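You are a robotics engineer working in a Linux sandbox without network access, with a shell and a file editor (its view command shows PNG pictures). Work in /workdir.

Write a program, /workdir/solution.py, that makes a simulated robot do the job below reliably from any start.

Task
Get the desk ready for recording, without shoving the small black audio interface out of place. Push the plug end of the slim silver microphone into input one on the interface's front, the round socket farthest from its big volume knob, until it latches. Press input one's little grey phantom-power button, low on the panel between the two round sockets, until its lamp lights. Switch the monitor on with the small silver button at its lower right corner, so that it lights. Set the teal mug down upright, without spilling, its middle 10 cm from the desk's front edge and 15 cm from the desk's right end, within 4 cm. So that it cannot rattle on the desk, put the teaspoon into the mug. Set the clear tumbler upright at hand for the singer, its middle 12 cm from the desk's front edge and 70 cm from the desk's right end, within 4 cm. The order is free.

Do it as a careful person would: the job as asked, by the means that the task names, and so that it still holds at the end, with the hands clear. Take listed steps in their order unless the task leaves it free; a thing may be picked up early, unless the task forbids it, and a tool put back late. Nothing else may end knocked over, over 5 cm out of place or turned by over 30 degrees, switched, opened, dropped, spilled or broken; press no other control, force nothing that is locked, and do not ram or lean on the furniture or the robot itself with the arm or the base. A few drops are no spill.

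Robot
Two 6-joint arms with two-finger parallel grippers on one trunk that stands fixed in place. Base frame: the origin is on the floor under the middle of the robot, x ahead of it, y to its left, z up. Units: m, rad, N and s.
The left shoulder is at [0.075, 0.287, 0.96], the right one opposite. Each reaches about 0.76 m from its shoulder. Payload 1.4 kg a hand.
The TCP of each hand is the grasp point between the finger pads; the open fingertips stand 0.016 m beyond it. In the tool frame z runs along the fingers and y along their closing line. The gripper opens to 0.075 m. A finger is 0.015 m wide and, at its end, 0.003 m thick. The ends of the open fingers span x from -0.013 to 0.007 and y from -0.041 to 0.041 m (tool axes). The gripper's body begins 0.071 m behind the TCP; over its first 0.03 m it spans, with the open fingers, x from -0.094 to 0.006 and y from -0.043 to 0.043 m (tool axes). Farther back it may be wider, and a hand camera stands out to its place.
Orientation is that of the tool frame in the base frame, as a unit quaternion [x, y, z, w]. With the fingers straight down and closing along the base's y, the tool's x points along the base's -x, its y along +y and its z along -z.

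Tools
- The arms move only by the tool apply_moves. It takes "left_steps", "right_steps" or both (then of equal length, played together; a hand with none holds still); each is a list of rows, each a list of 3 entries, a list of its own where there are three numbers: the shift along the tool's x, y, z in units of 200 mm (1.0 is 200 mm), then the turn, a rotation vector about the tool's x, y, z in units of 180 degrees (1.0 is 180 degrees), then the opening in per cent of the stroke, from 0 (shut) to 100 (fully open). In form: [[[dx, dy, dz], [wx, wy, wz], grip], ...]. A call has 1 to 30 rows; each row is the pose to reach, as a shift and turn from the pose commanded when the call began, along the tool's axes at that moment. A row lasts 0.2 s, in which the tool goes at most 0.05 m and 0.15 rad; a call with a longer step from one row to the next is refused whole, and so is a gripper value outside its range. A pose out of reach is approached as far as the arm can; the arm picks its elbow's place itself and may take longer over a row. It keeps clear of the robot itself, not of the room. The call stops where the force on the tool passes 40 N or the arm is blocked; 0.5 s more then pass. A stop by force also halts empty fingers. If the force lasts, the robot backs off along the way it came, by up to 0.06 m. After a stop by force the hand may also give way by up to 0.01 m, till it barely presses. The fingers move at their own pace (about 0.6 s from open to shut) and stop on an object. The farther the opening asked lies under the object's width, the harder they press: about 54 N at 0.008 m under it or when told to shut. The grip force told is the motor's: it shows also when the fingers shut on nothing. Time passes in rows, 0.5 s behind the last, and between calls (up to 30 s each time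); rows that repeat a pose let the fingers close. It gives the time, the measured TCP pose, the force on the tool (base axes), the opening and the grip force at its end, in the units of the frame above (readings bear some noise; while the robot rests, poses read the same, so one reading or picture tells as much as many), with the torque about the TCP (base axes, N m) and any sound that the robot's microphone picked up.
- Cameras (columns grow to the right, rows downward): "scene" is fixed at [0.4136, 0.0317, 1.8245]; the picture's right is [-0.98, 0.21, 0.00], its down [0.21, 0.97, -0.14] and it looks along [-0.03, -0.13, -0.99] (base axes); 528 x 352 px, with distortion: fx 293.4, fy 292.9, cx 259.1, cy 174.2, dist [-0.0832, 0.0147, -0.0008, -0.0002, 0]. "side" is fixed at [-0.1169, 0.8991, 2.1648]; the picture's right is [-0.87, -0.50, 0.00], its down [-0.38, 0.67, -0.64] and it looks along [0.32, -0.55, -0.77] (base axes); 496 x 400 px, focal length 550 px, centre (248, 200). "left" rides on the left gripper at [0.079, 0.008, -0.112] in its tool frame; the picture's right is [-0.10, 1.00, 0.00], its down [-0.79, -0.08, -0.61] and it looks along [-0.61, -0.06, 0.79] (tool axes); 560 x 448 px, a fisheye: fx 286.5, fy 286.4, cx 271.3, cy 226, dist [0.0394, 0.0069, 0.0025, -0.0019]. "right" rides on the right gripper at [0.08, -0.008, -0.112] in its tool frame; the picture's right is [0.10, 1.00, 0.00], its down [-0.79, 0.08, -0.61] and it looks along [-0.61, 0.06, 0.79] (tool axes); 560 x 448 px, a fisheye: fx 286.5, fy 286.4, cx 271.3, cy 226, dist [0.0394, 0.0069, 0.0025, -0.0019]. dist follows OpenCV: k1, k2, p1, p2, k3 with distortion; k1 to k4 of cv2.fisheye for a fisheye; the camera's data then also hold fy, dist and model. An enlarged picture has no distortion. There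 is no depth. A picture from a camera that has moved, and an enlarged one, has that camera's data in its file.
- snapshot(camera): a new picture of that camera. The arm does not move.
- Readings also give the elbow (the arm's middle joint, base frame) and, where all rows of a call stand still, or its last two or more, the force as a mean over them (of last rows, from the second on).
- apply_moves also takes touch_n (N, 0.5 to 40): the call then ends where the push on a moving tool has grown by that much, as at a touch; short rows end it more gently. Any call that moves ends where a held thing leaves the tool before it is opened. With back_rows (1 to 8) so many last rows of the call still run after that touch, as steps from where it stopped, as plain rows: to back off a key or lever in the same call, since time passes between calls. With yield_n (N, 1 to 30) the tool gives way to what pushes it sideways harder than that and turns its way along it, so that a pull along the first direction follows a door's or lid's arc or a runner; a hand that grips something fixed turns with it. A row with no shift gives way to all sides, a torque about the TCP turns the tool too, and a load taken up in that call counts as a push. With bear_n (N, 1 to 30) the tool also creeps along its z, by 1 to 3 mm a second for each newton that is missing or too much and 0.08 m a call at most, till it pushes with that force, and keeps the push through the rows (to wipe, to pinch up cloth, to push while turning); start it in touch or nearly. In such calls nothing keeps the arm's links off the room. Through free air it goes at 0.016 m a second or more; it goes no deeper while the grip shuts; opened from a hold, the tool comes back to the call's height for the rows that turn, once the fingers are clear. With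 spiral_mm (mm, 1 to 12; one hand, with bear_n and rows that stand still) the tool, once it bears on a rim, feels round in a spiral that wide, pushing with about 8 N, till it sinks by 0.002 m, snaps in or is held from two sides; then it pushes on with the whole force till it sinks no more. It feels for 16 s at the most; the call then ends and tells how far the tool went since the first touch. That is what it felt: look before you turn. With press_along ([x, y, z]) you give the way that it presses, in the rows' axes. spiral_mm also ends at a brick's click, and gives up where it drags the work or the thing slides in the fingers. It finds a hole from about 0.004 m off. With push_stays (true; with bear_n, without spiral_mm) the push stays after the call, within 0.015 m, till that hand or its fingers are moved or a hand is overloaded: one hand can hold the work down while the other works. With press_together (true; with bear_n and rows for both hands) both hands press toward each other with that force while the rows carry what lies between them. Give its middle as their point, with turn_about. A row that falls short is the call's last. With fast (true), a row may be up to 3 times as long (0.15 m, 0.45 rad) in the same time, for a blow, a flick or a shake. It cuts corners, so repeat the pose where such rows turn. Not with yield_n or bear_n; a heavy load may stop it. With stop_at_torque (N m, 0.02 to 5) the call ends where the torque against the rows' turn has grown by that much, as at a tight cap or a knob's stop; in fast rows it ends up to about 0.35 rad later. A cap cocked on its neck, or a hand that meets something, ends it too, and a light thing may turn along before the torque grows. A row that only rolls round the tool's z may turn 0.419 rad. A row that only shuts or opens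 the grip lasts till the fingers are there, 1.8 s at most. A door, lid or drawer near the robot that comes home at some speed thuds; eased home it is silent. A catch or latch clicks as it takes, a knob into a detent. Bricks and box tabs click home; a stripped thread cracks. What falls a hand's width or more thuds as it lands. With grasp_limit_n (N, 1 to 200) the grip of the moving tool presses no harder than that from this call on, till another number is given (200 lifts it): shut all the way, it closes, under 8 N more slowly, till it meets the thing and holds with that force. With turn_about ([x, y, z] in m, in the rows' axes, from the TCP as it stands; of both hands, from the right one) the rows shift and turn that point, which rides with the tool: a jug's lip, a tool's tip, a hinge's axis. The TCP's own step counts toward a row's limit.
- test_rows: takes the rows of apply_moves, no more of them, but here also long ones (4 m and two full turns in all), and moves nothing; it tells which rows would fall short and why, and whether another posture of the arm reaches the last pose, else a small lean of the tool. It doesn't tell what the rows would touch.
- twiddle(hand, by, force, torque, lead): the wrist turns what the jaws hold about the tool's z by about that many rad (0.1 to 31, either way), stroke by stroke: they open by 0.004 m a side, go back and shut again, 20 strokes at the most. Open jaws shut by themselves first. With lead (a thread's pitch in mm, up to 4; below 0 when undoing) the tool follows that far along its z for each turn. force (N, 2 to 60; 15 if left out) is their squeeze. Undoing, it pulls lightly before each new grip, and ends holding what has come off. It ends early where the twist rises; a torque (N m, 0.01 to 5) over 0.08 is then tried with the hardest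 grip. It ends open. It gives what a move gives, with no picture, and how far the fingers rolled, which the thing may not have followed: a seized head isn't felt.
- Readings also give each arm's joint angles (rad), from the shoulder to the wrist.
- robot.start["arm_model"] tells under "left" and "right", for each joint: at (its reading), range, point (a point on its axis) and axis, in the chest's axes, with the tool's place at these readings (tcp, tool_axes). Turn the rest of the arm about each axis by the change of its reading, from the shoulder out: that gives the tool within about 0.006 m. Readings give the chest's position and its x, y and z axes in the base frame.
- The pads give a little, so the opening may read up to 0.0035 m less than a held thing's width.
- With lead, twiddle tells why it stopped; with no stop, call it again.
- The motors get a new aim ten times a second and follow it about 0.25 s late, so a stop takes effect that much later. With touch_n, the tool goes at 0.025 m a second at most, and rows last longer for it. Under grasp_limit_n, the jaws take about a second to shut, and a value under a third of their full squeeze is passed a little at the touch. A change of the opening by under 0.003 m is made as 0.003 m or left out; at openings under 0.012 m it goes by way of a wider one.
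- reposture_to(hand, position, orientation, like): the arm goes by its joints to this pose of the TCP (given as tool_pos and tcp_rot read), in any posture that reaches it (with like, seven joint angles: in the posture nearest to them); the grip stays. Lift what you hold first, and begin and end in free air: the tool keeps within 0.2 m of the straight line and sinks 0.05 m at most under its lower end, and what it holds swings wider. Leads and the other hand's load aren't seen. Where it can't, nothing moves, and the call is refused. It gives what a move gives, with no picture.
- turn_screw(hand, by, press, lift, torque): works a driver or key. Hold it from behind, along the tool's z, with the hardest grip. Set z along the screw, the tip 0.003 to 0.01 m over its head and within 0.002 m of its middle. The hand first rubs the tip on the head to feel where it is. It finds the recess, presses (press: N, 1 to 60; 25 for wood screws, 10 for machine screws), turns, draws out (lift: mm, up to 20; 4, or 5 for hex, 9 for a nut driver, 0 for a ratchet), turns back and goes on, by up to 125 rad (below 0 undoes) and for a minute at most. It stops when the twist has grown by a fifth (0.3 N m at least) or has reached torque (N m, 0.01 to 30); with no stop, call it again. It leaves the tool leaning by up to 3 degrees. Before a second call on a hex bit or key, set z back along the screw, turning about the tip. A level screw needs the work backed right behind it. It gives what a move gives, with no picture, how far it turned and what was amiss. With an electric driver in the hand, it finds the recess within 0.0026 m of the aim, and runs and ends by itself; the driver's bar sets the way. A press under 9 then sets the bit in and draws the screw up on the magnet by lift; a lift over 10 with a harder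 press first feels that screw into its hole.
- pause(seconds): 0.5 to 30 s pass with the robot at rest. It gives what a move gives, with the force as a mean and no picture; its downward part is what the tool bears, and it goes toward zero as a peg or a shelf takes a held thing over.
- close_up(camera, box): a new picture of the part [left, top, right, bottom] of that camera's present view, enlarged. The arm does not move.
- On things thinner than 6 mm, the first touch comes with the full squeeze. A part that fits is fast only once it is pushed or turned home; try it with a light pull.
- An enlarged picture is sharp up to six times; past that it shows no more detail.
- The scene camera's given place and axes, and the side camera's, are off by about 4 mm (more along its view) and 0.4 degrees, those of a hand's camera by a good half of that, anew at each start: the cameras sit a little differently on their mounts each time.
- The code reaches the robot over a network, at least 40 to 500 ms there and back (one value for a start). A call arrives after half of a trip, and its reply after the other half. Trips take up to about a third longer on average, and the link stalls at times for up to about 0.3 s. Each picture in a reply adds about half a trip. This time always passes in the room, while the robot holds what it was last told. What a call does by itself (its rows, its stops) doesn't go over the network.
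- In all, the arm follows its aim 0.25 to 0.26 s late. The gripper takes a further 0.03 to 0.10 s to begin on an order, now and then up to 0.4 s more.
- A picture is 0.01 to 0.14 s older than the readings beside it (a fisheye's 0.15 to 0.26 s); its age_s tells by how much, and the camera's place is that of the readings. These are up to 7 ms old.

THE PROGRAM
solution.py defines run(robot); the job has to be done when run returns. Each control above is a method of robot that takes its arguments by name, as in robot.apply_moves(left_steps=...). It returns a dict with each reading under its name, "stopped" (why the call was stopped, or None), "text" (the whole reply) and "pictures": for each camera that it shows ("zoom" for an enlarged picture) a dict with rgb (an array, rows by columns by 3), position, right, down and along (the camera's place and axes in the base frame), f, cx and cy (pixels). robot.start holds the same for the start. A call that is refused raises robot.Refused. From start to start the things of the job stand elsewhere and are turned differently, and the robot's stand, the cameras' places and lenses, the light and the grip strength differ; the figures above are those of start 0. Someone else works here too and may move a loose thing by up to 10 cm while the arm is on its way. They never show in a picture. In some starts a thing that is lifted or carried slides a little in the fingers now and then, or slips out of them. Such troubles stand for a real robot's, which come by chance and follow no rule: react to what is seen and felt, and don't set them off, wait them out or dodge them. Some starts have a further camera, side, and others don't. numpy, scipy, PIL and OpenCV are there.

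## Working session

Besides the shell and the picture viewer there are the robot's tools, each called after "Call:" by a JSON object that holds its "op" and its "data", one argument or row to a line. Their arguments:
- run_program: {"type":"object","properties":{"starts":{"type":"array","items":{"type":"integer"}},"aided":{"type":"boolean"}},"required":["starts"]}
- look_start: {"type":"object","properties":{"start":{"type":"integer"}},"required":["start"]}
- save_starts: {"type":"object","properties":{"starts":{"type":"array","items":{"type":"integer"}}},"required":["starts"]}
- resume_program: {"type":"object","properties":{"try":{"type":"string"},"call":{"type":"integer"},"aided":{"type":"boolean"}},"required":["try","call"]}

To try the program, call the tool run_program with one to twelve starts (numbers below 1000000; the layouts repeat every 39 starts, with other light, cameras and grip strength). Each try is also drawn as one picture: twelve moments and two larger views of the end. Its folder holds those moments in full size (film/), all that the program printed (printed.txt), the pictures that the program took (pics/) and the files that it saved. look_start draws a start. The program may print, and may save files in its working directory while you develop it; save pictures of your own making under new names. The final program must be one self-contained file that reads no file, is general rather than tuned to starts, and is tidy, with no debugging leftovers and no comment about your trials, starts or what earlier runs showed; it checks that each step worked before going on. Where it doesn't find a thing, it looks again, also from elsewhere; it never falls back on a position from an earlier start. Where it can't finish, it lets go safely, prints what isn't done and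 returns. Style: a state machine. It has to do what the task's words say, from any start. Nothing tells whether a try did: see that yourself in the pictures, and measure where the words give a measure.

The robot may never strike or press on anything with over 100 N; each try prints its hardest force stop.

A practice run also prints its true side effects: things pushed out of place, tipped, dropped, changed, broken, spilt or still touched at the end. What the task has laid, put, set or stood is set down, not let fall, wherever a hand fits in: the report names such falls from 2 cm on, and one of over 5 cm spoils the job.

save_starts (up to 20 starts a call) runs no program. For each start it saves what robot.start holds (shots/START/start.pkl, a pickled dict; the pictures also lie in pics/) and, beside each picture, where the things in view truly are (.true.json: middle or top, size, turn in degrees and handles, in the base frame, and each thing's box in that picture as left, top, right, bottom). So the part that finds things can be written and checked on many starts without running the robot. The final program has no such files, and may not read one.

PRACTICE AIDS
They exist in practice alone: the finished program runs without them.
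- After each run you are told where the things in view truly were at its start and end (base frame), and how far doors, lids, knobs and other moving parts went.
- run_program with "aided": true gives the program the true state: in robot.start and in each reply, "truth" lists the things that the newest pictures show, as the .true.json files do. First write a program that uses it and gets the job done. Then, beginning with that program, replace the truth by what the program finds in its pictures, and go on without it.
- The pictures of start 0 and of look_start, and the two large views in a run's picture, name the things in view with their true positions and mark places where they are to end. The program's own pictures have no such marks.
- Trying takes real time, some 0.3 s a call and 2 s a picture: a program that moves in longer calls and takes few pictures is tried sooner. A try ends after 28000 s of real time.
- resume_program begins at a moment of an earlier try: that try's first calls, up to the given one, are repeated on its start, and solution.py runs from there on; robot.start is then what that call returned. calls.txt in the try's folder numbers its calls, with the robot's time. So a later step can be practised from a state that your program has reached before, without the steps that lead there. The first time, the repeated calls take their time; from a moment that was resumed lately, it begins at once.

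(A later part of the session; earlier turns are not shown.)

```bash
cd /workdir && cat src/30_faces.py src/32_fingers.py src/34_outlines.py
```

```text
# ---------------------------------------------------------------- flat faces with controls
# A face's axes: x to the right, y up, z out of it. Its marks are given in millimetres.

GRAIN = 5.0                                       # pixels a millimetre in a mark's stamp


def lattice(half_width, half_height, grain):
    """Millimetre coordinates of a patch's pixels, top row first."""
    x, y = (np.arange(-round(h * grain), round(h * grain) + 1) / grain for h in (half_width, half_height))
    return np.meshgrid(x, -y)


def flattened(picture, plane, half_width, half_height, grain, layer=None):
    """What the picture shows on a plane's x-y axes, and where it shows anything."""
    x, y = lattice(half_width, half_height, grain)
    pixels = picture.pixel(plane(np.stack([x, y, 0 * x], -1) / 1000))
    return picture.sample(pixels, layer), picture.holds(pixels)


def best_match(image, stamp):
    """Score of a stamp's best place in an image, and that place (right, up) from the middle."""
    scores = cv2.matchTemplate(image, stamp, cv2.TM_CCOEFF_NORMED)
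    _, score, _, (col, row) = cv2.minMaxLoc(scores)
    if not (0 < row < scores.shape[0] - 1 and 0 < col < scores.shape[1] - 1):
        return 0.0, np.zeros(2)
    across, down = scores[row, col - 1:col + 2], scores[row - 1:row + 2, col]
    fine = [0.5 * (s[0] - s[2]) / min(s[0] - 2 * s[1] + s[2], -1e-6) for s in (across, down)]
    return score, (np.array([col, row]) + fine - (np.array(scores.shape[::-1]) - 1) / 2) * [1, -1]


def lettering(text, width, height):
    ink = cv2.putText(np.zeros((90, 500), np.uint8), text, (10, 60), cv2.FONT_HERSHEY_SIMPLEX, 1.5, 255, 7)
    left, top, w, h = cv2.boundingRect(ink)
    x, y = lattice(width / 2 + 1, height / 2 + 1, GRAIN)
    cols, rows = left + (w - 1) * (0.5 + x / width), top + (h - 1) * (0.5 - y / height)
    soft = cv2.GaussianBlur(ink.astype(np.float32) / 255, (0, 0), 3.0)
    return cv2.remap(soft, cols.astype(np.float32), rows.astype(np.float32), cv2.INTER_LINEAR)


def drawn(half_width, half_height, shade, grain=GRAIN):
    """A stamp from a function of x and y."""
    shape = lattice(half_width, half_height, grain)[0].shape
    x, y = ((np.arange(3 * n) - (3 * n - 1) / 2) / (3 * grain) for n in shape[::-1])
    fine = cv2.GaussianBlur(shade(*np.meshgrid(x, -y)).astype(np.float32), (0, 0), 3.0)
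    return cv2.resize(fine, shape[::-1], interpolation=cv2.INTER_AREA)


def block(x, y, width, height):
    return (np.abs(x) < width / 2) & (np.abs(y) < height / 2)


class Face:
    """Finds a flat face by its marks. Subclasses give name, marks, enough (of them), middle, sketch and ink."""

    SKETCH_GRAIN = 1.5

    def roughly(self, picture, guess, reach, scales):
        """Slide, spin and scale the face's sketch over the picture; the likeliest poses, best first."""
        grain, middle = self.SKETCH_GRAIN, np.array(self.middle) / 1000
        half = np.array(self.sketch.shape[::-1]) / 2 / grain + reach
        flat, seen = flattened(picture, guess.shifted(guess.R @ middle), *half, grain)
        ink = cv2.GaussianBlur(self.ink(flat).astype(np.float32) * seen, (0, 0), 1.2)
        ink += 4 * (np.indices(ink.shape).sum(0) % 2)          # keeps blank parts from matching anything
        centre, trials = (np.array(ink.shape[::-1]) - 1) / 2, []
        for spin in range(-9, 10, 3):
            for scale in scales:
                warp = cv2.getRotationMatrix2D(tuple(centre), -spin, 1 / scale)
                score, place = best_match(cv2.warpAffine(ink, warp, ink.shape[::-1], borderMode=cv2.BORDER_REFLECT), self.sketch)
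                trials.append((score, np.radians(spin), scale, *place))
        for _, spin, scale, right, up in sorted(trials, reverse=True)[:6]:
            R = guess.R @ turn(EZ * spin)
            apparent = guess(middle) + R @ [right, up, 0] * scale / grain / 1000
            yield Pose(picture.pose.p + (apparent - picture.pose.p) / scale - R @ middle, R)

    def sightings(self, picture, pose, reach):
        """The marks that the picture shows near where they should be, with their pixels."""
        grey = np.sqrt(picture.rgb.min(2).astype(np.float32))
        found = {}
        for name, (place, stamp) in self.marks.items():
            plane = Pose(pose(np.array(place) / 1000), pose.R)
            half = (np.array(stamp.shape[::-1]) - 1) / 2 / GRAIN + reach
            patch, seen = flattened(picture, plane, *half, GRAIN, grey)
            score, offset = best_match(patch, stamp)
            if score > 0.62 and seen.mean() > 0.9 and patch.std() > 0.4:
                found[name] = picture.pixel(plane(np.r_[offset / GRAIN / 1000, 0]))
        return found

    def exactly(self, picture, pose, axes, play):
        """Refine a pose that is good to a few millimetres; None if the marks do not bear it out."""
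        for reach in (4.0, 2.0, 1.2):
            found = self.sightings(picture, pose, reach)
            if len(found) < self.enough:
                return None
            places = np.array([self.marks[name][0] for name in found]) / 1000
            pixels = np.array(list(found.values()))
            per_mm = picture.focal[0] / np.linalg.norm(pose.p - picture.pose.p) / 1000

            def misses(change):
                moved = pose.nudged(change)
                off = (picture.pixel(moved(places)) - pixels) / max(0.1 * per_mm, 0.3)
                return np.r_[off.ravel(), turn_of(moved.R @ axes.T) / play]

            change = least_squares(misses, np.zeros(6), x_scale=[1e-3] * 3 + [0.02] * 3, loss="soft_l1").x
            good = np.linalg.norm(misses(change)[:-3].reshape(-1, 2), axis=1) < 4
            pose = pose.nudged(change)
        return pose if good.sum() >= self.enough and np.ptp(places[good, 0]) > 0.03 else None

    def find(self, picture, guess, reach=25, spread=0.15, play=0.05):
        """The face's pose; the guess may be off by reach (mm), spread (of its distance) and play (rad)."""
        scales = np.exp(np.linspace(-spread, spread, 2 * int(np.ceil(spread / 0.07)) + 1))
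        for rough in self.roughly(picture, guess, reach, scales):
            pose = self.exactly(picture, rough, guess.R, play)
            if pose is not None:
                return pose
        raise Setback(f"{self.name} is not in sight")


class Panel(Face):
    """The interface's front. The origin is the middle of socket one."""

    name = "the interface's panel"
    middle, extent, enough = (40, 0, 0), 0.055, 4
    button = np.array([0.0210, -0.0093, 0.0024])
    rim = np.array([0.0, 0.0, 0.0011])

    def __init__(self):
        self.marks = {"maker": ((83.78, -13.73, 0), lettering("Ampelvo", 18.0, 4.0)),
                      "mix": ((82.83, -4.28, 0), lettering("MIX", 6.6, 2.6))}
        for number, a in ((1, 0.0), (2, 43.0)):
            self.marks.update({
                f"mic {number}": ((a - 7.44, -16.32, 0), lettering("MIC", 7.1, 2.7)),
                f"line {number}": ((a + 4.86, -16.35, 0), lettering(f"LINE {number}", 11.2, 2.7)),
                f"volts {number}": ((a + 19.72, -16.39, 0), lettering("48V", 6.7, 2.7)),
                f"gain {number}": ((a + 19.83, 17.03, 0), lettering("GAIN", 8.0, 2.6)),
                f"button {number}": ((a + 21.04, -9.33, 2.4), drawn(5.5, 4, lambda x, y: block(x, y, 8, 5))),
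                f"tab {number}": ((a + 0.08, 16.28, 5.7), drawn(6, 5, lambda x, y: block(x, y, 8.6, 7))),
                f"socket {number}": ((a, 3.0, 1.1), drawn(10, 7, lambda x, y: np.hypot(x, y + 3) > 8.8))})
        self.sketch = drawn(60, 21, self.print_at, self.SKETCH_GRAIN)

    def print_at(self, x, y):
        flat = [(place, np.array(stamp.shape[::-1]) / GRAIN - 2.5) for place, stamp in self.marks.values()
                if place[2] == 0 or place[2] == 1000 * self.button[2]]
        return sum(block(x + self.middle[0] - place[0], y - place[1], *size) for place, size in flat)

    @staticmethod
    def ink(flat):
        return cv2.morphologyEx(flat.min(2), cv2.MORPH_TOPHAT, np.ones((11, 11), np.uint8))


class Bezel(Face):
    """The right end of the monitor's pale lower rim. The origin is the foot of its button."""

    name = "the monitor's button"
    middle, extent, enough = (5, 0, 0), 0.042, 3
    button = np.array([0.0, 0.0, 0.0028])
    lamp = np.array([-0.0233, -0.0008, 0.0])

    def __init__(self):
        self.marks = {"button": ((0, 0, 1.7), drawn(7.5, 5, lambda x, y: ~block(x, y, 10.4, 6.8))),
                      "lamp": ((-23.3, -0.8, 0), drawn(3.5, 3.5, lambda x, y: np.hypot(x, y) > 1.5)),
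                      "upper corner": ((41.76, 5.9, 0), drawn(2, 2, lambda x, y: (x < 0) & (y < 0))),
                      "lower corner": ((41.76, -6.1, 0), drawn(2, 2, lambda x, y: (x < 0) & (y > 0)))}
        self.sketch = drawn(44, 12, self.shade_at, self.SKETCH_GRAIN)

    def shade_at(self, x, y):
        x = x + self.middle[0]
        return ((x < 42) & (np.abs(y) < 6)) - 0.8 * block(x, y, 11, 7) - 0.8 * (np.hypot(x + 23, y + 1) < 1.5)

    @staticmethod
    def ink(flat):
        return flat.min(2)

    def lit(self, picture, pose):
        """Whether the lamp is nearly as bright as the pale rim beside it."""
        lamp, beside = (flattened(picture, pose.shifted(pose.R @ (self.lamp + [x, 0, 0])), 0.7, 0.7, GRAIN)[0]
                        for x in (0.0, 0.006))
        note("lamp", lamp.mean((0, 1)), beside.mean((0, 1)))
        return bool(lamp[..., 1].mean() > 0.7 * beside[..., 1].mean())


PANEL, BEZEL = Panel(), Bezel()


# ---------------------------------------------------------------- fingers

FINGER = np.array([[x, y, z] for z, xs, ys in ((16, (-5, 4.5), (0.4, 3.3)), (-9, (-28, 5.2), (0.4, 7.6)))
                   for x in xs for y in ys]) / 1000          # the end of one finger, from its inner face


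def facing(picture, point, across):
    """A plane through a point that faces the camera."""
    z = unit(picture.pose.p - point)
    x = unit(across - z * (z @ across))
    return Pose(point, np.c_[x, np.cross(z, x), z])


def camera_offset(picture, tool, width):
    """How far the hand's camera sits from its stated place (tool axes), by where the fingertips show."""
    grain, places, rays = 4.0, [], []
    rgb = picture.rgb.astype(np.float32)
    layers = [np.sqrt(rgb.sum(2)), (rgb[..., 0] - rgb[..., 2]) / (rgb.sum(2) + 30)]
    for side in (-1, 1):
        corners = tool((FINGER + [0, width / 2, 0]) * [1, side, 1])
        plane = facing(picture, tool([0.005, side * (width / 2 + 0.0014), 0.013]), tool.R[:, 1])
        shadow = plane.inverse()(picture.on_plane(picture.pixel(corners), plane.p, plane.R[:, 2]))
        hull = cv2.convexHull((shadow[:, :2] * 1000).astype(np.float32), clockwise=False)[:, 0]
        edges = list(zip(hull, np.roll(hull, -1, 0) - hull))
        stamp = drawn(7, 5, lambda x, y: ~np.all([d[0] * (y - a[1]) > d[1] * (x - a[0]) for a, d in edges], 0), grain)
        score, offset = max((best_match(flattened(picture, plane, 15, 13, grain, layer)[0], stamp)
                             for layer in layers), key=lambda match: match[0])
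        if score < 0.88:
            return None
        places.append(plane.p)
        rays.append(picture.ray(picture.pixel(plane(np.r_[offset / grain / 1000, 0]))))
    across = [np.eye(3) - np.outer(ray, ray) for ray in rays]
    camera = np.linalg.solve(sum(across), sum(m @ p for m, p in zip(across, places)))
    offset = (camera - picture.pose.p) @ tool.R
    return offset if np.linalg.norm(offset) < 0.012 else None


# ---------------------------------------------------------------- things known by their outlines
# An edge is (points, way across it, what changes that way), in the thing's own axes.

ANY = np.zeros(3)
BRIGHTER, WARMER, PALER = np.eye(3)


def tints(rgb):
    """Brightness, orange as against grey, and white as against any colour."""
    rgb = rgb.astype(np.float32)
    total = rgb.sum(-1) + 45
    return np.stack([np.log(total), 4 * (rgb[..., 0] - rgb[..., 2]) / total, np.log(rgb.min(-1) + 15)], -1)


def trace(picture, guess, edges_of, play, reaches):
    """Pull a thing's edges onto those in the picture.

    play holds how far the guess may be off along and about the thing's own axes; reaches (m) how far
    edges are sought in each round. Gives the pose and the share of the edges that lie on the picture's.
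    """
    layers = cv2.GaussianBlur(tints(picture.rgb), (0, 0), 0.7)
    pose, share, play = guess, 0.0, np.asarray(play, float)
    for reach in reaches:
        edges = edges_of(pose.inverse()(picture.pose.p))
        points = np.vstack([line for line, _, _ in edges])
        along = np.vstack([unit(np.gradient(line, axis=0)) for line, _, _ in edges])
        across = np.vstack([np.broadcast_to(way, line.shape) for line, way, _ in edges])
        sense = np.vstack([np.broadcast_to(change, line.shape) for line, _, change in edges])
        pixels = picture.pixel(pose(points))
        tangent = unit(picture.pixel(pose(points + 1e-4 * along)) - pixels)
        normal = tangent[:, ::-1] * [1, -1]
        normal *= np.sign(np.sum(normal * (picture.pixel(pose(points + 1e-4 * across)) - pixels), 1))[:, None]
        per_m = picture.focal[0] / np.median(np.linalg.norm(pose(points) - picture.pose.p, axis=1))
        span = max(int(reach * per_m), 3)
        steps = np.arange(-span - 1, span + 2)
        line = pixels[:, None] + normal[:, None] * steps[:, None]
        profile = sum(picture.sample(line + side * tangent[:, None], layers) for side in (-3, -1.5, 0, 1.5, 3)) / 5
        slope = profile[:, 2:] - profile[:, :-2]
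        strength = np.where(sense.any(1)[:, None], np.einsum("nsc,nc->ns", slope, sense), np.linalg.norm(slope, axis=2))
        best = np.argmax(strength * (1 - 0.4 * (steps[1:-1] / span) ** 2), 1).clip(1, 2 * span - 1)
        before, peak, after = (strength[np.arange(len(best)), best + k] for k in (-1, 0, 1))
        offset = best - span + np.clip(0.5 * (before - after) / np.minimum(before - 2 * peak + after, -1e-6), -1, 1)
        seen = picture.holds(pixels, 2)
        use = seen & (peak > 0.04)
        if use.sum() < 12:
            return guess, 0.0
        found, blur = pixels + normal * offset[:, None], max(0.5, span / 6)

        def placed(change):
            return guess @ Pose(change[:3], turn(change[3:]))

        def misses(scaled):
            off = np.sum((picture.pixel(placed(scaled * play)(points[use])) - found[use]) * normal[use], 1)
            return np.r_[np.sign(off) * np.sqrt(np.log1p((off / blur) ** 2)) / 2, scaled]

        now = guess.inverse() @ pose
        pose = placed(least_squares(misses, np.r_[now.p, turn_of(now.R)] / play, max_nfev=15).x * play)
        off = np.abs(np.sum((picture.pixel(pose(points)) - found) * normal, 1))
        share = np.sum(use & (off < max(1.2, 0.0006 * per_m))) / max(seen.sum(), 0.6 * len(seen))
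    return pose, share


def arc(radius, first, last, count):
    """Points of a circle about the z axis, and their outward directions."""
    angles = np.linspace(first, last, count)
    out = np.stack([np.cos(angles), np.sin(angles), 0 * angles], 1)
    return out * radius, out


def flanks(eye, heights, radii):
    """The two lines where a body of revolution about z turns away from the eye."""
    distance = np.hypot(eye[0], eye[1])
    slope = np.gradient(radii, heights)
    half = np.arccos(np.clip((radii + slope * (eye[2] - heights)) / distance, -1, 1))
    for side in (-1, 1):
        angles = bearing(eye) + side * half
        out = np.stack([np.cos(angles), np.sin(angles), 0 * angles], 1)
        yield out * radii[:, None] + np.outer(heights, EZ), out
```

```bash
cd /workdir && cat src/36_things.py src/40_desk.py src/45_survey.py
```

```text
def greyness(flat):
    """1 where a patch is as colourless as steel, 0 where it is as warm as its wood."""
    warmth = tints(flat)[..., 1]
    return np.clip((0.85 - warmth / max(np.percentile(warmth, 70), 0.3)) / 0.4, 0, 1)


def tealness(rgb):
    red, green, blue = np.moveaxis(rgb.astype(np.float32), -1, 0)
    return np.clip(4 * (np.minimum(np.minimum(green, 1.1 * blue), 2 * green - blue) - red) / (green + red + 20), 0, 1)


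def level_pose(x, y, height, yaw=0.0):
    return Pose([x, y, DESK_HEIGHT + height], turn(EZ * yaw))


class Thing:
    """A thing that rests on the desk, found by its plan and then by its edges.

    Subclasses give name, level (of the origin over the desk), radius (mm), yaws, cue, plan and edges.
    """

    grain, least_match, least_share, least_held_share = 0.7, 0.3, 0.55, 0.4

    def kernel(self, yaw):
        """Weights that add up to 1 on the plan and to -1 on a band around it."""
        def turned(x, y):
            return self.plan(x * np.cos(yaw) + y * np.sin(yaw), y * np.cos(yaw) - x * np.sin(yaw))
        inside = drawn(self.radius + 10, self.radius + 10, turned, self.grain)
        band = np.clip(3 * cv2.GaussianBlur(inside, (0, 0), 3.5 * self.grain), 0, 1) * (inside < 0.15)
        return inside / inside.sum() - band / band.sum()

    def roughly(self, picture, area, slack):
        """Scores and poses of the best matches within an area (a pose and half sizes), best first."""
        middle, half = area
        margin, trials = self.radius + 10, []
        for rise in (-0.014, 0.0, 0.014) if slack else (0.0,):
            plane = Pose([*middle.p[:2], DESK_HEIGHT + self.level + rise], middle.R)
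            flat, seen = flattened(picture, plane, *(1000 * np.array(half) + margin), self.grain)
            cue = (np.atleast_3d(self.cue(flat)) * seen[..., None]).astype(np.float32)
            for yaw in self.yaws:
                scores = cv2.matchTemplate(cue, self.kernel(yaw), cv2.TM_CCORR)
                _, score, _, place = cv2.minMaxLoc(scores)
                offset = (place - (np.array(scores.shape[::-1]) - 1) / 2) * [1, -1] / self.grain / 1000
                trials.append((score, plane @ Pose([*offset, 0], turn(EZ * yaw))))
        return [trial for trial in sorted(trials, key=lambda trial: -trial[0])[:3] if trial[0] > self.least_match]

    def exactly(self, picture, guess, slack):
        """The pose and its share of edges; slack is 0 for a camera whose place is well known, else 1."""
        play = [0.01, 0.01, 0.0005 + 0.01 * slack, 0.005 + 0.04 * slack, 0.005 + 0.04 * slack, 0.1]
        return trace(picture, guess, self.edges, play, [0.006, 0.003, 0.0015, 0.001])

    def find(self, picture, guess, reach, slack):
        """Its pose, which is at most so far from the guess."""
        area = Pose(guess.p, np.eye(3)), (reach, reach)
        starts = [guess] + [pose for _, pose in self.roughly(picture, area, slack)]
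        pose, share = max((self.exactly(picture, start, slack) for start in starts), key=lambda fit: fit[1])
        note("find", self.name, slack, share)
        if share < self.least_share:
            raise Setback(f"{self.name} is not in sight")
        return self.finished(picture, pose)

    def finished(self, picture, pose):
        return pose

    def held(self, picture, guess):
        """The pose and its share of edges, when a hand holds it about as guessed."""
        return trace(picture, guess, self.edges, [0.005, 0.003, 0.005, 0.1, 0.1, 0.05], [0.007, 0.004, 0.002, 0.001])

    def outline(self, lengths, widths, heights, change):
        """Both long sides of a thing that lies along x."""
        return [(np.c_[lengths, side * widths, heights], side * EY, change) for side in (-1, 1)]


class Mug(Thing):
    """The origin is the middle of the rim; x points to the handle."""

    name, level, radius, yaws = "the mug", 0.095, 40, (0.0,)
    least_match, middle = 0.5, (0.008, 0, 0)
    wall, depth, weight, pinch = 0.0375, 0.089, 5.0, 0.018
    posts = np.array([[0, 0, 0, 0.040], [0.058, 0, -0.008, 0.018]])

    @staticmethod
    def cue(flat):
        """Which way edges run, whichever side of them is the brighter, wherever teal is near."""
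        layers = cv2.GaussianBlur(tints(flat), (0, 0), 0.7)
        right, up = np.gradient(layers, axis=1), -np.gradient(layers, axis=0)
        ways = np.stack([(right ** 2 - up ** 2).sum(2), 2 * (right * up).sum(2)], -1)
        teal = cv2.dilate(cv2.blur(tealness(flat), (7, 7)), np.ones((101, 101), np.uint8))
        return ways * (np.clip(teal / 0.25, 0, 1) / ((right ** 2 + up ** 2).sum(2) + 0.003))[..., None]

    def kernel(self, yaw):
        ring = drawn(50, 50, lambda x, y: np.abs(np.hypot(x, y) - 38) < 1.5, self.grain)
        angle = 2 * np.arctan2(*lattice(50, 50, self.grain)[::-1])
        return (np.stack([np.cos(angle), np.sin(angle)], -1) * (ring / ring.sum())[..., None]).astype(np.float32)

    def edges(self, eye):
        heights = np.linspace(-0.085, -0.008, 20)
        lining, out = arc(0.0383, 0, 2 * np.pi, 90)
        sides = flanks(eye, heights, 0.0398 + 0.016 * heights) if np.hypot(*eye[:2]) > 0.1 else ()
        return [(lining, -out, PALER)] + [(*flank, WARMER) for flank in sides]

    def finished(self, picture, pose):
        """Turn the pose to the handle: the side that sticks out teal, or else one that the body hides."""
        loop = np.array([[r, 0, z] for r, z in ((50, -15), (60, -19), (68, -30), (70, -45), (66, -60), (55, -72))])
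        yaws = np.radians(np.arange(0, 360, 4))
        pixels = picture.pixel(pose(np.array([loop @ turn(EZ * yaw).T for yaw in yaws]) / 1000))
        ring = arc(0.041, 0, 2 * np.pi, 40)[0]
        body = np.zeros(picture.rgb.shape[:2], np.float32)
        hull = cv2.convexHull(picture.pixel(pose(np.r_[ring, ring - self.level * EZ])).clip(-5e3, 5e3).astype(np.int32))
        cv2.fillConvexPoly(body, hull, 1.0)
        hidden = (picture.sample(pixels, body) > 0.5) | ~picture.holds(pixels)
        scores = np.where(hidden, 0.2, np.minimum(tealness(picture.sample(pixels)), 0.5)).mean(1)
        scores = sum(np.roll(scores, k) for k in (-2, -1, 0, 1, 2))
        return pose @ Pose(np.zeros(3), turn(EZ * yaws[np.argmax(scores)]))

    @staticmethod
    def spoon_lean(picture, pose):
        """The way that a spoon's handle leans on the rim, seen as a stripe across lining and rim; or None."""
        ways, skews, slopes = np.meshgrid(*map(np.radians, (range(0, 360, 3), range(-24, 25, 8), range(52, 73, 5))))
        ways, skews, slopes = ways.ravel(), skews.ravel(), slopes.ravel()
        rests = pose.p + 0.034 * np.c_[np.cos(ways), np.sin(ways), 0 * ways]
        along = np.c_[np.cos(ways + skews) * np.cos(slopes), np.sin(ways + skews) * np.cos(slopes), np.sin(slopes)]
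        lines = rests[:, None] + along[:, None] * np.linspace(-0.032, 0.026, 16)[:, None]
        across = np.cross(along, unit(picture.pose.p - rests))
        end_on = np.linalg.norm(across, axis=1) < 0.55
        layers = cv2.GaussianBlur(tints(picture.rgb), (0, 0), 1.0)
        left, *middles, right = (picture.sample(picture.pixel(lines + side * unit(across)[:, None]), layers)
                                 for side in (-0.0065, -0.0016, 0, 0.0016, 0.0065))
        stripes = np.max([np.minimum(*(np.linalg.norm(middle - side, axis=2) for side in (left, right)))
                          for middle in middles], 0) - 0.5 * np.linalg.norm(left - right, axis=2)
        steel = tealness(picture.sample(picture.pixel(lines))) < 0.3
        scores = (np.clip(stripes / 0.3, 0, 1) * steel).mean(1) * ~end_on
        note("lean", scores.max(), np.degrees([ways[scores.argmax()], skews[scores.argmax()], slopes[scores.argmax()]]))
        return ways[scores.argmax()] if scores.max() > 0.66 else None


class Tumbler(Thing):
    """The origin is the middle of the rim, which shows as a dark ring."""

    name, level, radius, yaws = "the tumbler", 0.092, 40, (0.0,)
    wall, weight, pinch, middle = 0.038, 2.5, 0.024, (0, 0, 0)
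    posts = np.array([[0, 0, 0, 0.040]])

    @staticmethod
    def cue(flat):
        return np.clip(cv2.morphologyEx(tints(flat)[..., 0], cv2.MORPH_BLACKHAT, np.ones((7, 7), np.uint8)) / 0.3, 0, 1)

    @staticmethod
    def plan(x, y):
        return np.abs(np.hypot(x, y) - 38) < 1.6

    def edges(self, eye):
        ring, out = arc(1.0, 0, 2 * np.pi, 60)
        return [(ring * 0.0399, out, BRIGHTER), (ring * 0.0373, -out, BRIGHTER)]


class Spoon(Thing):
    """The origin is its middle, 7 mm over the desk; x points to the bowl."""

    name, level, radius, yaws = "the teaspoon", 0.007, 72, np.radians(np.arange(0, 360, 4))
    LENGTHS = (-70, -68, -64, -55, -45, -30, 0, 15, 22, 26, 32, 40, 47, 55, 62, 67, 70)
    WIDTHS = (1, 3.6, 4.5, 4.6, 4.4, 4, 2.8, 2.2, 2.2, 7.5, 11.8, 14, 14.3, 13.2, 10.5, 6.5, 1)
    HEIGHTS = (-5, -5, -5.5, -5.8, -4.7, -2.5, 3.2, 5.5, 5, 4.5, 4, 3.5, 3, 2.5, 2, 1.7, 1.5)
    least_held_share = 0.2
    posts = np.array([[x, 0, 0.007, 0.006 if x < 0.03 else 0.014] for x in np.linspace(-0.065, 0.057, 11)])
    cue = staticmethod(greyness)

    def plan(self, x, y):
        return np.abs(y) < np.interp(x, self.LENGTHS, self.WIDTHS, left=0, right=0)

    def spine(self, lengths):
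        """Points of its middle line at so many metres from the origin."""
        lengths = np.asarray(lengths, float)
        return np.stack([lengths, 0 * lengths, np.interp(1000 * lengths, self.LENGTHS, self.HEIGHTS) / 1000], -1)

    def edges(self, eye, first=-0.069):
        edges = []
        for lengths in (np.arange(first, 0.02, 0.003), np.arange(0.025, 0.0695, 0.0015)):
            widths = np.interp(1000 * lengths, self.LENGTHS, self.WIDTHS) / 1000
            edges += self.outline(lengths, widths, self.spine(lengths)[:, 2], WARMER)
        return edges


class Microphone(Thing):
    """The origin is the middle of its axis; x points to the plug's end and z to the latch slot."""

    name, level, radius, yaws = "the microphone", 0.010, 82, np.radians(np.arange(0, 360, 4))
    END = Pose([0.08, 0, 0], np.c_[EZ, EY, -EX])          # the plug's end: x to the slot, z along the body
    posts = np.array([[x, 0, 0.011, 0.011] for x in np.linspace(-0.07, 0.07, 9)])
    cue = staticmethod(greyness)

    @staticmethod
    def plan(x, y):
        return np.abs(y) < np.interp(x, (-80, -38, -8, 67, 68, 80), (7, 6.6, 10, 10, 8, 8), left=0, right=0)

    def edges(self, eye):
        edges, eye = [], self.END.inverse()(eye)
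        for first, last in ((0.014, 0.031), (0.046, 0.086), (0.090, 0.116), (0.120, 0.145)):
            heights = np.arange(first, last, 0.002)
            radii = np.interp(heights, [0.088, 0.118], [0.010, 0.0066])
            edges += [(line, out, ANY) for line, out in flanks(eye, heights, radii)]
        ring = arc(0.010, bearing(eye) - 1.0, bearing(eye) + 1.0, 16)[0]
        edges += [(ring + 0.032 * EZ, -EZ, BRIGHTER), (ring + 0.044 * EZ, EZ, BRIGHTER)]
        for side in (-1, 1):
            long, short = np.linspace(0.018, 0.024, 8), np.linspace(-0.002, 0.002, 5)
            edges.append((np.outer(long, EZ) + [0.01, side * 0.003, 0], side * EY, BRIGHTER))
            edges.append((np.outer(short, EY) + [0.01, 0, 0.021 + side * 0.005], side * EZ, BRIGHTER))
        return [(self.END(line), way @ self.END.R.T, change) for line, way, change in edges]

    def marked(self, picture, pose):
        """How much darker the black band and the slot show than the steel around them."""
        near = bearing(self.END.inverse()(pose.inverse()(picture.pose.p)))
        ring = arc(0.010, near - 0.5, near + 0.5, 7)[0]
        heights = np.array([0.0335, 0.038, 0.0425, 0.0275, 0.0305, 0.0455, 0.050, 0.054])
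        shades = tints(picture.sample(picture.pixel((pose @ self.END)(ring + heights[:, None, None] * EZ))))[..., 0]
        return float(shades[3:].mean() - shades[:3].mean())

    def traced(self, picture, guess, play, reaches):
        """Trace it from where along its axis, and which way round, the black band fits best."""
        starts = [guess @ Pose([x, 0, 0], np.eye(3)) for x in np.arange(-2, 2.01, 0.1) * play[0]]
        return trace(picture, max(starts, key=lambda start: self.marked(picture, start)), self.edges, play, reaches)

    def held(self, picture, guess):
        return self.traced(picture, guess, [0.006, 0.002, 0.004, 0.2, 0.05, 0.02], [0.005, 0.003, 0.0015, 0.001, 0.001])

    def exactly(self, picture, guess, slack):
        play = [0.01, 0.01, 0.0005 + 0.01 * slack, 0.2, 0.005 + 0.04 * slack, 0.1]
        pose, share = self.traced(picture, guess, play, [0.004, 0.002, 0.001, 0.001])
        return pose, share * (self.marked(picture, pose) > 0.35)


class Interface(Thing):
    """The origin is the middle of its black lid; x points away from the robot."""

    name, level, radius, yaws = "the interface", 0.050, 130, np.radians(np.arange(-45, 46, 1.5))
    grain, least_match = 0.4, 0.6
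    SOCKET = Pose([-0.0645, 0.0895, -0.0215], np.c_[-EY, EZ, -EX])
    posts = np.array([[x, y, 0.018, 0.033] for x in (-0.048, 0, 0.038) for y in np.linspace(-0.082, 0.082, 6)])

    @staticmethod
    def cue(flat):
        return greyness(flat) * np.clip(2 - 5 * flat.mean(2) / np.percentile(flat.mean(2), 70) / 2, 0, 1)

    @staticmethod
    def plan(x, y):
        return block(x, y, 135, 215)

    def find(self, picture, guess, reach, slack):
        for _, pose in self.roughly(picture, (Pose(guess.p, np.eye(3)), (reach, reach)), slack):
            return pose
        raise Setback(f"{self.name} is not in sight")


MUG, TUMBLER, SPOON, MIC, INTERFACE = Mug(), Tumbler(), Spoon(), Microphone(), Interface()


def mosaic(pictures, plane, half_width, half_height, grain):
    """Log colours that the pictures show on a plane; NaN where none shows it."""
    whole = np.full((*lattice(half_width, half_height, grain)[0].shape, 3), np.nan, np.float32)
    for picture in pictures:
        flat, seen = flattened(picture, plane, half_width, half_height, grain)
        whole[seen] = np.log(flat[seen] + 5.0)
    return whole


def strongest_step(profile, inner, outer):
    """Where a profile rises most, comparing so many values after and before; and by how much."""
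    rises = np.convolve(np.nan_to_num(profile), np.r_[np.ones(inner) / inner, -np.ones(outer) / outer], "valid")
    known = np.convolve(np.isnan(profile), np.ones(inner + outer), "valid") == 0
    return np.argmax(rises * known) + outer - 0.5, np.max(rises * known)


def desk_corner(pictures, inside):
    """The desk's front right corner, with x into the desk; inside is a point of its bare front part."""
    grain, half_width, half_height, bevel = 0.5, 620, 330, 0.017
    trials = []
    for yaw in np.radians(np.arange(-10, 10.1, 1.0)):
        plane = level_pose(*inside[:2], 0.0, yaw) @ Pose(np.zeros(3), np.c_[EY, -EX, EZ])
        red, green, blue = np.moveaxis(mosaic(pictures, plane, half_width, half_height, grain), -1, 0)
        hues = np.stack([3 * (green - 0.6 * red - 0.4 * blue), 0.5 * (red - blue)], -1)
        row, col = np.array(red.shape) // 2
        wood = np.nanmedian(hues[row - 20:row + 20, col - 120:col + 120], (0, 1))
        likeness = np.nan_to_num(np.exp(-np.sum(((hues - wood) / [0.12, 0.09]) ** 2, -1)))
        front, sharpness = strongest_step(likeness[:row + 10, col - 150:col + 200].mean(1), 5, 5)
        trials.append((sharpness, yaw, front, plane, hues[..., 0]))
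    sharpness, yaw, front, plane, olive = max(trials, key=lambda trial: trial[0])
    strip = olive[int(front) + 5:int(front) + 105, :col - 50]
    profile = np.where(np.isnan(strip).mean(0) < 0.5, np.median(np.nan_to_num(strip, nan=-1), 0), np.nan)
    end, contrast = strongest_step(profile, 8, 8)
    if sharpness < 0.25 or contrast < 0.08:
        raise Setback("the desk's edges are not in sight")
    return Pose(plane([(end - col) / grain / 1000, (row - front) / grain / 1000 + bevel, 0]), turn(EZ * yaw))


# ---------------------------------------------------------------- the desk

GOALS = {MUG: (0.10, 0.15), TUMBLER: (0.12, 0.70)}        # from the front edge and the right end
NEAR_ENOUGH = 0.02
WITHIN_REACH = level_pose(0.44, 0.0, 0.0), (0.26, 0.52)   # an area: its middle and half sizes


class Desk:
    """Where the desk's corner and the things on it were last seen."""

    def __init__(self, corner=None, places=()):
        self.corner, self.places = corner, dict(places)

    def imagined(self, thing, pose):
        """The desk as it would be with a thing at another pose."""
        return Desk(self.corner, {**self.places, thing: pose})

    def place(self, thing):
        if thing not in self.places:
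            raise Setback(f"{thing.name} is not in sight")
        return self.places[thing]

    def front_part(self):
        """The area where loose things can be."""
        if self.corner is None:
            return WITHIN_REACH
        return self.corner @ Pose([0.19, 0.48, 0], np.eye(3)), (0.20, 0.48)

    def panel(self):
        return self.place(INTERFACE) @ INTERFACE.SOCKET

    def goal(self, vessel):
        return self.corner([*GOALS[vessel], vessel.level])

    def at_goal(self, vessel):
        return vessel in self.places and flat_distance(self.places[vessel](vessel.middle), self.goal(vessel)) < NEAR_ENOUGH

    def spoon_in_mug(self):
        return SPOON in self.places and self.places[SPOON].p[2] > DESK_HEIGHT + 0.04

    def margin(self, points):
        """How far the outermost of these points lies inside the desk's edges."""
        return float(self.corner.inverse()(np.atleast_2d(points))[:, :2].min())

    def clearance(self, points, without=(), radii=0.0):
        """The least distance from these points to the things on the desk."""
        least = 1.0
        for thing, pose in self.places.items():
            if thing not in without:
                offsets = np.atleast_2d(points)[:, None] - pose(thing.posts[:, :3])
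                beside = np.hypot(offsets[..., 0], offsets[..., 1]) - thing.posts[:, 3] - np.reshape(radii, (-1, 1))
                over = offsets[..., 2]
                outside = np.hypot(np.maximum(beside, 0), np.maximum(over, 0))
                least = min(least, np.min(outside + np.minimum(np.maximum(beside, over), 0)))
        return float(least)

    def room(self, thing, pose, without=()):
        """The least distance from a thing at a pose to the others."""
        feet = pose(thing.posts[:, :3] * [1, 1, 0] - thing.level * EZ)
        return self.clearance(feet, (thing, *without), thing.posts[:, 3])

    def hand_room(self, pose, opening, without=()):
        """The least distance from a hand to the things, and from its housing to the desk."""
        return min(self.clearance(pose(hand_shape(opening)), without), pose(HOUSING)[:, 2].min() - DESK_HEIGHT - 0.005)


# ---------------------------------------------------------------- looking at the desk

def upright(pose, thing):
    """The pose of a thing that rests on the desk, without its tilt and height errors."""
    return level_pose(*pose.p[:2], thing.level, bearing(pose.R[:, 0]))


def look_at(rig, camera, thing, pose, reach=0.035):
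    """A resting thing's pose, from an enlarged picture of the place where it should be."""
    picture = rig.close_up(camera, pose(thing.posts[:, :3]), reach + thing.posts[:, 3].max())
    return thing.find(picture, pose, reach, slack=int(camera in rig.arms))


def calibrate(rig, arm):
    """Find where the hand's camera sits, by the open fingertips; against another background if need be."""
    for swing in (0.0, 0.25, -0.25, 0.5):
        arm.opening = STROKE
        arm.glide(arm.rest_pose.nudged(np.r_[0, 0, 0, 0, 0, -arm.sign * swing]), rest=3)
        picture = rig.close_up(arm.side, arm.pose([[0.005, -0.04, 0.013], [0.005, 0.04, 0.013]]), 0.016)
        offset = camera_offset(picture, arm.pose, arm.width)
        note("cal", arm.side, swing, offset)
        if offset is not None:
            arm.mount = arm.mount.shifted(offset)
            break
    arm.glide(arm.rest_pose)


class Overview:
    """What one camera sees of the desk. Its wide pictures are taken only when they are needed."""

    def __init__(self, rig, camera):
        self.rig, self.camera, self.taken = rig, camera, []

    @property
    def pictures(self):
        if not self.taken:
            middle, (depth, width) = WITHIN_REACH
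            for y in (-0.65 * width, 0.0, 0.65 * width):
                with suppress(Setback):
                    box = [[dx, y + dy, z] for dx in (-depth, depth) for dy in (-0.23, 0.23) for z in (0, 0.09)]
                    self.taken.append(self.rig.close_up(self.camera, middle(box)))
        return self.taken

    def candidates(self, thing, area, last_seen):
        if last_seen is not None:
            yield last_seen
        tried, slack = [], int(self.camera in self.rig.arms)
        trials = [trial for picture in self.pictures for trial in thing.roughly(picture, area, slack)]
        for _, pose in sorted(trials, key=lambda trial: -trial[0]):
            if all(flat_distance(pose.p, place) > 0.02 for place in tried):
                tried.append(pose.p)
                yield pose

    def seek(self, thing, area, last_seen):
        for pose in self.candidates(thing, area, last_seen):
            with suppress(Setback):
                return upright(look_at(self.rig, self.camera, thing, pose), thing)
        return None


def overviews(rig):
    """Views of the desk from the fixed cameras, and then from the hands."""
    for camera in ("scene", "side"):
        if camera in rig.robot.start["pictures"]:
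            yield Overview(rig, camera)
    for arm in (rig.right, rig.left):
        arm.opening = STROKE
        arm.travel(Pose([0.30, arm.sign * 0.2, DESK_HEIGHT + 0.30], tool_turn(0, 30 * DEGREE)))
        yield Overview(rig, arm.side)
        arm.park()


def survey(rig, desk, things):
    """Find these things anew, and once the desk's corner; what no camera shows is forgotten."""
    missing = {thing: desk.places.pop(thing, None) for thing in things}
    for view in overviews(rig):
        for thing, last_seen in list(missing.items()):
            pose = view.seek(thing, desk.front_part(), last_seen)
            note("survey", view.camera, thing, pose)
            if pose is not None:
                desk.places[thing] = pose
                del missing[thing]
            if thing is INTERFACE and desk.corner is None and pose is not None:
                try:
                    desk.corner = desk_corner(view.pictures, pose([-0.15, 0, 0]))
                    note("corner", view.camera, desk.corner)
                except Setback:
                    missing[INTERFACE] = pose
        if not missing:
            break
    for arm in rig.arms.values():
        arm.park()
```

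```bash
cd /workdir && cat src/50_carrying.py src/55_spoon.py
```

```text
# ---------------------------------------------------------------- carrying

PINCH_OPENING = 0.026


def look_in_hand(rig, arm, thing, grip):
    """Where a held thing sits in the tool's axes; grip is where it sat before."""
    if not arm.holds:
        raise Setback(f"{thing.name} is not in the hand")
    guess = arm.pose @ grip
    picture = rig.close_up(arm.side, guess(thing.posts[:, :3]), 0.012 + thing.posts[:, 3].max())
    pose, share = thing.held(picture, guess)
    note("held", thing, share, guess.inverse()(pose.p) * 1e3, np.degrees(turn_of(guess.R.T @ pose.R)).round(0), arm.width)
    if share < thing.least_held_share:
        raise Setback(f"{thing.name} has slipped in the hand")
    return arm.pose.inverse() @ pose


def low_way(desk, arm, thing, grip, start, end, without=()):
    """The lowest straight way for the hand that takes a held thing from one pose to another, or None."""
    count = int(max(start.gap(end)[0] / 0.02, start.gap(end)[1] / 0.1)) + 2
    for height in (0.015, 0.035, 0.06, 0.09, 0.12):
        poses = [start.toward(end, share).shifted(height * EZ) for share in np.linspace(0, 1, count)]
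        hands = [pose @ grip.inverse() for pose in poses]
        if all(desk.room(thing, pose, without) > 0.008 and desk.hand_room(hand, 0.02, (thing, *without)) > 0.008
               for pose, hand in zip(poses, hands)) and arm.reaches(*hands):
            return hands
    return None


def lay_down(arm, pose, opening):
    """Lower the hand onto a pose until it feels the desk, let go and rise."""
    arm.step_to(pose.shifted(0.012 * EZ))
    arm.touch_down(0.036)
    arm.relax()
    arm.grip(opening)
    arm.glide(arm.aim.shifted(0.04 * EZ), speed=0.05)


# ---------------------------------------------------------------- the mug and the tumbler, pinched by their walls

def off_handle(vessel, tool):
    """Whether a grip, given in the vessel's axes, keeps clear of its handle."""
    return vessel is not MUG or abs(bearing(tool(TIP))) > 50 * DEGREE


def rim_grips(desk, arm, vessel):
    """Tool poses in the vessel's axes that pinch its wall, the handiest first."""
    pose = desk.place(vessel)
    natural, options = arm.outward(pose.p) - bearing(pose.R[:, 0]), []
    for swing in np.arange(-75, 76, 15):
        for pitch in (22, 10, 34, 0, 45):
            for side in (-1, 1):
                R = tool_turn(natural + swing * DEGREE, pitch * DEGREE)
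                tool = Pose(side * vessel.wall * R[:, 1] - vessel.pinch * EZ - R @ TIP, R)
                room = desk.hand_room(pose @ tool, PINCH_OPENING, (vessel,))
                if room > 0.005 and all(off_handle(vessel, Pose(0 * EZ, turn(EZ * a)) @ tool) for a in (-0.3, 0.3)):
                    options.append((abs(swing) + 1.5 * abs(pitch - 22) + 3000 * max(0.025 - room, 0), tool))
    return [tool for _, tool in sorted(options, key=lambda option: option[0])]


def plan_move(rig, desk, vessel, spot):
    """An arm and a grip that take a vessel's middle to a spot, and the pose that it ends in; or None."""
    start = desk.place(vessel)
    riders = (SPOON,) if vessel is MUG and desk.spoon_in_mug() else ()
    for arm in sorted(rig.arms.values(), key=lambda arm: flat_distance(arm.chain.base, spot)):
        for tool in rim_grips(desk, arm, vessel):
            if not arm.reaches(*((start @ tool).shifted(rise * EZ) for rise in (0, 0.04, 0.09))):
                continue
            for spin in (0.0, -0.4, 0.4, -0.8, 0.8):
                R = turn(EZ * spin) @ start.R
                end = Pose(spot - R @ vessel.middle, R)
                if (desk.room(vessel, end, riders) > 0.005 and arm.reaches(end @ tool, (end @ tool).shifted(0.05 * EZ))
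                        and desk.hand_room(end @ tool, PINCH_OPENING, (vessel, *riders)) > 0.008):
                    way = low_way(desk, arm, vessel, tool.inverse(), start, end, riders)
                    if way:
                        return arm, tool, end, way
    return None


def pinch_vessel(rig, arm, vessel, known, tool):
    """Close the fingers on its wall. Gives how far from its known place the hand has found it."""
    arm.opening = STROKE
    arm.travel((known @ tool).shifted(0.09 * EZ))
    seen = look_at(rig, arm.side, vessel, known)
    if not off_handle(vessel, seen.inverse() @ Pose(seen.p, known.R) @ tool):
        raise Setback(f"{vessel.name} has been turned")
    arm.opening = PINCH_OPENING
    arm.step_to(Pose(seen.p, known.R) @ tool.shifted(0.045 * EZ), speed=0.08)
    seen = Pose(look_at(rig, arm.side, vessel, seen, 0.012).p, known.R)
    arm.step_to(seen @ tool.shifted((vessel.pinch + 0.008) * EZ))
    arm.step_to(seen @ tool, speed=0.03)
    note("pinch", (seen @ tool).inverse()(arm.pose.p) * 1e3, (seen.p - known.p) * 1e3)
    if arm.pose.p[2] > (seen @ tool).p[2] + 0.008:
        raise Setback(f"the fingers do not get astride the wall of {vessel.name}")
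    arm.poise()
    arm.grip(0.0, grasp_limit_n=45)
    return seen.p - known.p


def stand_vessel(arm, vessel, grip, start):
    """Set it down under the hand, as upright and as low as it stood at the start, and let go."""
    here = arm.pose @ grip
    down = Pose([*here.p[:2], start.p[2]], turn(EZ * (bearing(here.R[:, 0]) - bearing(start.R[:, 0]))) @ start.R)
    hand = down @ grip.inverse()
    arm.follow([hand.shifted(0.004 * EZ)], speed=0.025)
    arm.lean(np.zeros(3), down.p, hand.shifted(-0.003 * EZ), speed=0.02)
    note("down", (arm.pose.p - hand.p) * 1e3)
    arm.grip(PINCH_OPENING)
    arm.glide(arm.aim.shifted((vessel.pinch + 0.025) * EZ), speed=0.05)


def move_vessel(rig, desk, vessel, plan):
    arm, tool, end, way = plan
    known = desk.places[vessel]
    offset = pinch_vessel(rig, arm, vessel, known, tool)
    grip = tool.inverse()
    start = arm.pose @ grip
    try:
        grip = look_in_hand(rig, arm, vessel, grip)
        start = arm.pose @ grip
        # The offset is partly the hand's own error, which it will have at the other end too.
        shifts = np.linspace(offset, np.r_[np.clip(offset[:2], -0.008, 0.008), offset[2]], len(way))
        way = [hand.shifted(shift) for hand, shift in zip(way, shifts)]
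        arm.lean(vessel.weight * EZ, start.p - 0.05 * EZ, speed=0.03)
        for _ in range(2):
            arm.step_to(way[0], speed=0.03)
        arm.follow(way, speed=0.07, spin=0.25, rest=1)
        desk.places[vessel] = end
        if vessel is MUG and desk.spoon_in_mug():
            desk.places[SPOON] = end @ known.inverse() @ desk.places[SPOON]
        grip = look_in_hand(rig, arm, vessel, grip)
    finally:
        arm.pressing = False
        if arm.holds:
            stand_vessel(arm, vessel, grip, start)


def plan_making_room(rig, desk, possible):
    """A vessel, and a plan to move it, after which possible(desk) would be true; or None."""
    steps = sorted(product((0.0, 0.05, 0.1), (0.0, -0.05, 0.05, -0.1, 0.1)), key=lambda step: np.hypot(*step))
    for (ahead, aside), vessel in product(steps, GOALS):
        if vessel in desk.places:
            spot = desk.goal(vessel) + desk.corner.R @ [ahead, aside, 0]
            plan = desk.margin(spot) > 0.06 and plan_move(rig, desk, vessel, spot)
            if plan and possible(desk.imagined(vessel, plan[2])):
                return vessel, plan
    return None


# ---------------------------------------------------------------- the teaspoon, pinched across its handle

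SPOON_SLOPE = 66 * DEGREE


def handle_grip(along, yaw, pitch, lean):
    """The tool's pose in the spoon's axes, with the fingers' ends on the desk astride the handle."""
    R = turn(EX * lean * DEGREE) @ tool_turn(yaw, pitch * DEGREE)
    tool = Pose(SPOON.spine(along) - R @ TIP, R)
    return tool.shifted(R[:, 2] * -(tool(hand_shape(PINCH_OPENING))[:, 2].min() + SPOON.level) / R[2, 2])


def can_pinch(desk, arm, spoon, tool):
    pose = spoon @ tool
    ends = pose([[x, y, TIP[2]] for x in (-0.005, 0.005) for y in (-0.016, 0.016)])
    return (desk.margin(ends) > 0.012 and desk.hand_room(pose, PINCH_OPENING, (SPOON,)) > 0.012
            and arm.reaches(pose, pose.shifted(0.035 * EZ), pose.shifted(0.07 * EZ)))


def dipping_grip(desk, arm, spoon):
    """A grip near the handle's end, with the bowl on the camera's side, so that it can be hung into the mug."""
    for pitch, along in product((-15, -8, 0, 6), (-0.038, -0.031)):
        tool = handle_grip(along, np.pi, pitch, 0)
        if can_pinch(desk, arm, spoon, tool):
            return tool
    return None


def dipped(mug, away):
    """The spoon's pose with its bowl on the mug's bottom and its handle sloping up and away."""
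    R = turn(EZ * (away + np.pi)) @ turn(EY * SPOON_SLOPE)
    return Pose(mug.p - 0.015 * heading(away) - MUG.depth * EZ - R @ SPOON.spine(0.07), R)


def plan_dipping(rig, desk):
    """An arm, its grip, the way the handle is to point and a pose from which the mug can be seen; or None."""
    arm, mug = rig.right, desk.place(MUG)
    tool = dipping_grip(desk, arm, desk.place(SPOON))
    for swing in np.radians([0, 15, -15, 30, -30, 45, -45, 60, -60]) if tool else ():
        away = arm.outward(mug.p) + swing
        hand = dipped(mug, away) @ tool
        column = [hand.shifted(rise * EZ - spare * heading(away)) for rise in (0, 0.05, 0.11) for spare in (0, 0.008)]
        if arm.reaches(*column) and desk.hand_room(hand, PINCH_OPENING, (MUG, SPOON)) > 0.01:
            for side in (0.06, -0.06):
                lookout = Pose(mug.p + 0.09 * EZ + side * hand.R[:, 1], tool_turn(away, 12 * DEGREE))
                if arm.reaches(lookout):
                    return arm, tool, away, lookout
    return None


def plan_turning(rig, desk):
    """An arm, a grip at the spoon's middle and a pose from which the spoon can be dipped; or None."""
    spoon = desk.place(SPOON)
    tilts = sorted(product((0, -12, 12, 24, 36), (0, -9, 9, -18, 18)), key=lambda tilt: abs(tilt[0]) + 2.5 * abs(tilt[1]))
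    tools = [handle_grip(along, yaw, *tilt) for tilt, along, yaw in product(tilts, (-0.012, 0.004, -0.028), (0.0, np.pi))]
    grips = [(arm, tool) for arm in (rig.right, rig.left) for tool in tools if can_pinch(desk, arm, spoon, tool)]

    def awkwardness(spot):
        return (flat_distance(spot.p, spoon.p) + 0.03 * spoon.gap(spot)[1]
                + 0.1 * max(abs(wrap(bearing(-spot.R[:, 0]) - rig.right.outward(spot.p))) - 1.0, 0))

    def suitable(spot):
        """Still good for dipping when the spoon ends a little off it."""
        return (desk.margin(spot(SPOON.posts[:, :3])) > 0.025 and desk.room(SPOON, spot) > 0.035
                and all(dipping_grip(desk, rig.right, spot.nudged(np.r_[-0.008, 0, 0, 0, 0, a])) for a in (-0.15, 0.15)))

    spots = [desk.corner @ Pose([x, y, SPOON.level], turn(EZ * yaw)) for x in (0.06, 0.09, 0.12, 0.15)
             for y in np.arange(0.10, 0.56, 0.05) for yaw in np.radians(np.arange(0, 360, 20))]
    spots = list(islice(filter(suitable, sorted(spots, key=awkwardness)), 30 if grips else 0))
    for (arm, tool), spot in product(grips, spots):
        if can_pinch(desk, arm, spot, tool):
            return arm, tool, spot
    return None


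def pick_spoon(rig, desk, arm, tool):
    """Pinch the spoon and lift it a little. Gives the hand's pose at the pinch."""
    known = desk.places[SPOON]
    arm.opening = STROKE
    arm.travel((known @ tool).shifted(0.07 * EZ))
    seen = look_at(rig, arm.side, SPOON, known)
    if abs(wrap(bearing(seen.R[:, 0]) - bearing(known.R[:, 0]))) > 0.25:
        raise Setback("the teaspoon has been turned")
    arm.step_to((upright(seen, SPOON) @ tool).shifted((seen.p[2] - known.p[2] + 0.035) * EZ), speed=0.08)
    seen = look_at(rig, arm.side, SPOON, seen, 0.012)
    level, pinched = upright(seen, SPOON), SPOON.spine(tool(TIP)[0])
    hand = level.shifted(seen(pinched) - level(pinched)) @ tool
    arm.opening = PINCH_OPENING
    arm.step_to(hand.shifted(0.016 * EZ))
    arm.step_to(hand.shifted(0.008 * EZ))
    arm.touch_down(0.024)
    note("touch", (arm.pose.p - hand.p) @ level.R * 1e3, (seen.p - known.p) * 1e3)
    arm.lean(-0.5 * EZ, arm.pose(TIP))
    arm.grip(0.0, grasp_limit_n=45)
    hand, arm.pressing = arm.pose, False
    arm.glide(arm.aim.shifted(0.022 * EZ), speed=0.04, rest=1)
    return hand


def turn_spoon(rig, desk, plan):
    arm, tool, spot = plan
    hand = pick_spoon(rig, desk, arm, tool)
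    try:
        grip = look_in_hand(rig, arm, SPOON, tool.inverse())
        way = low_way(desk, arm, SPOON, tool.inverse(), desk.places[SPOON], spot)
        if way:
            arm.follow(way, speed=0.1, rest=1)
        else:
            arm.travel((spot @ tool).shifted(0.03 * EZ), grip(SPOON.posts[:, :3]), speed=0.12)
        hand, desk.places[SPOON] = spot @ tool, spot
    finally:
        if arm.holds:
            lay_down(arm, hand, 0.018)


def dip_spoon(rig, desk, plan):
    arm, tool, away, lookout = plan
    pinch, grip = pick_spoon(rig, desk, arm, tool), tool.inverse()
    try:
        grip = look_in_hand(rig, arm, SPOON, grip)
        arm.travel(lookout, grip(SPOON.posts[:, :3]), speed=0.15)
        mug = look_at(rig, arm.side, MUG, desk.places[MUG])
        arm.travel((dipped(mug, away) @ grip.inverse()).shifted(0.11 * EZ), grip(SPOON.posts[:, :3]), speed=0.12)
        grip = look_in_hand(rig, arm, SPOON, grip)
        hand = dipped(mug, away) @ grip.inverse()
        for rise, speed in ((0.095, 0.05), (0.06, 0.05), (0.02, 0.05), (0.0, 0.02)):
            arm.step_to(hand.shifted(rise * EZ), speed)
        note("dip", (arm.pose.p - hand.p) * 1e3, (mug.p - desk.places[MUG].p) * 1e3, rig.snapshot(arm.side), tr("spoon"))
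    except Setback:
        if arm.holds:
            arm.travel(pinch.shifted(0.04 * EZ), grip(SPOON.posts[:, :3]), speed=0.12)
            lay_down(arm, pinch, 0.018)
        raise
    arm.grip(0.022)
    arm.glide(arm.aim.shifted(0.04 * EZ - 0.02 * arm.aim.R[:, 2]), speed=0.05)


def look_into_mug(rig, desk):
    """Whether the spoon stands in the mug; its place is noted or forgotten."""
    arm, mug = rig.right, desk.place(MUG)
    desk.places.pop(SPOON, None)
    arm.opening = STROKE
    for swing in (0.0, 0.8, -0.8):
        lookout = Pose(mug.p + 0.10 * EZ, tool_turn(arm.outward(mug.p) + swing, 15 * DEGREE))
        if arm.reaches(lookout):
            arm.travel(lookout)
            picture = rig.close_up(arm.side, mug.p, 0.085)
            away = MUG.spoon_lean(picture, MUG.find(picture, mug, 0.035, 1))
            note("in mug", away, tr("spoon"))
            if away is not None:
                desk.places[SPOON] = dipped(mug, away)
                return True
    return False
```

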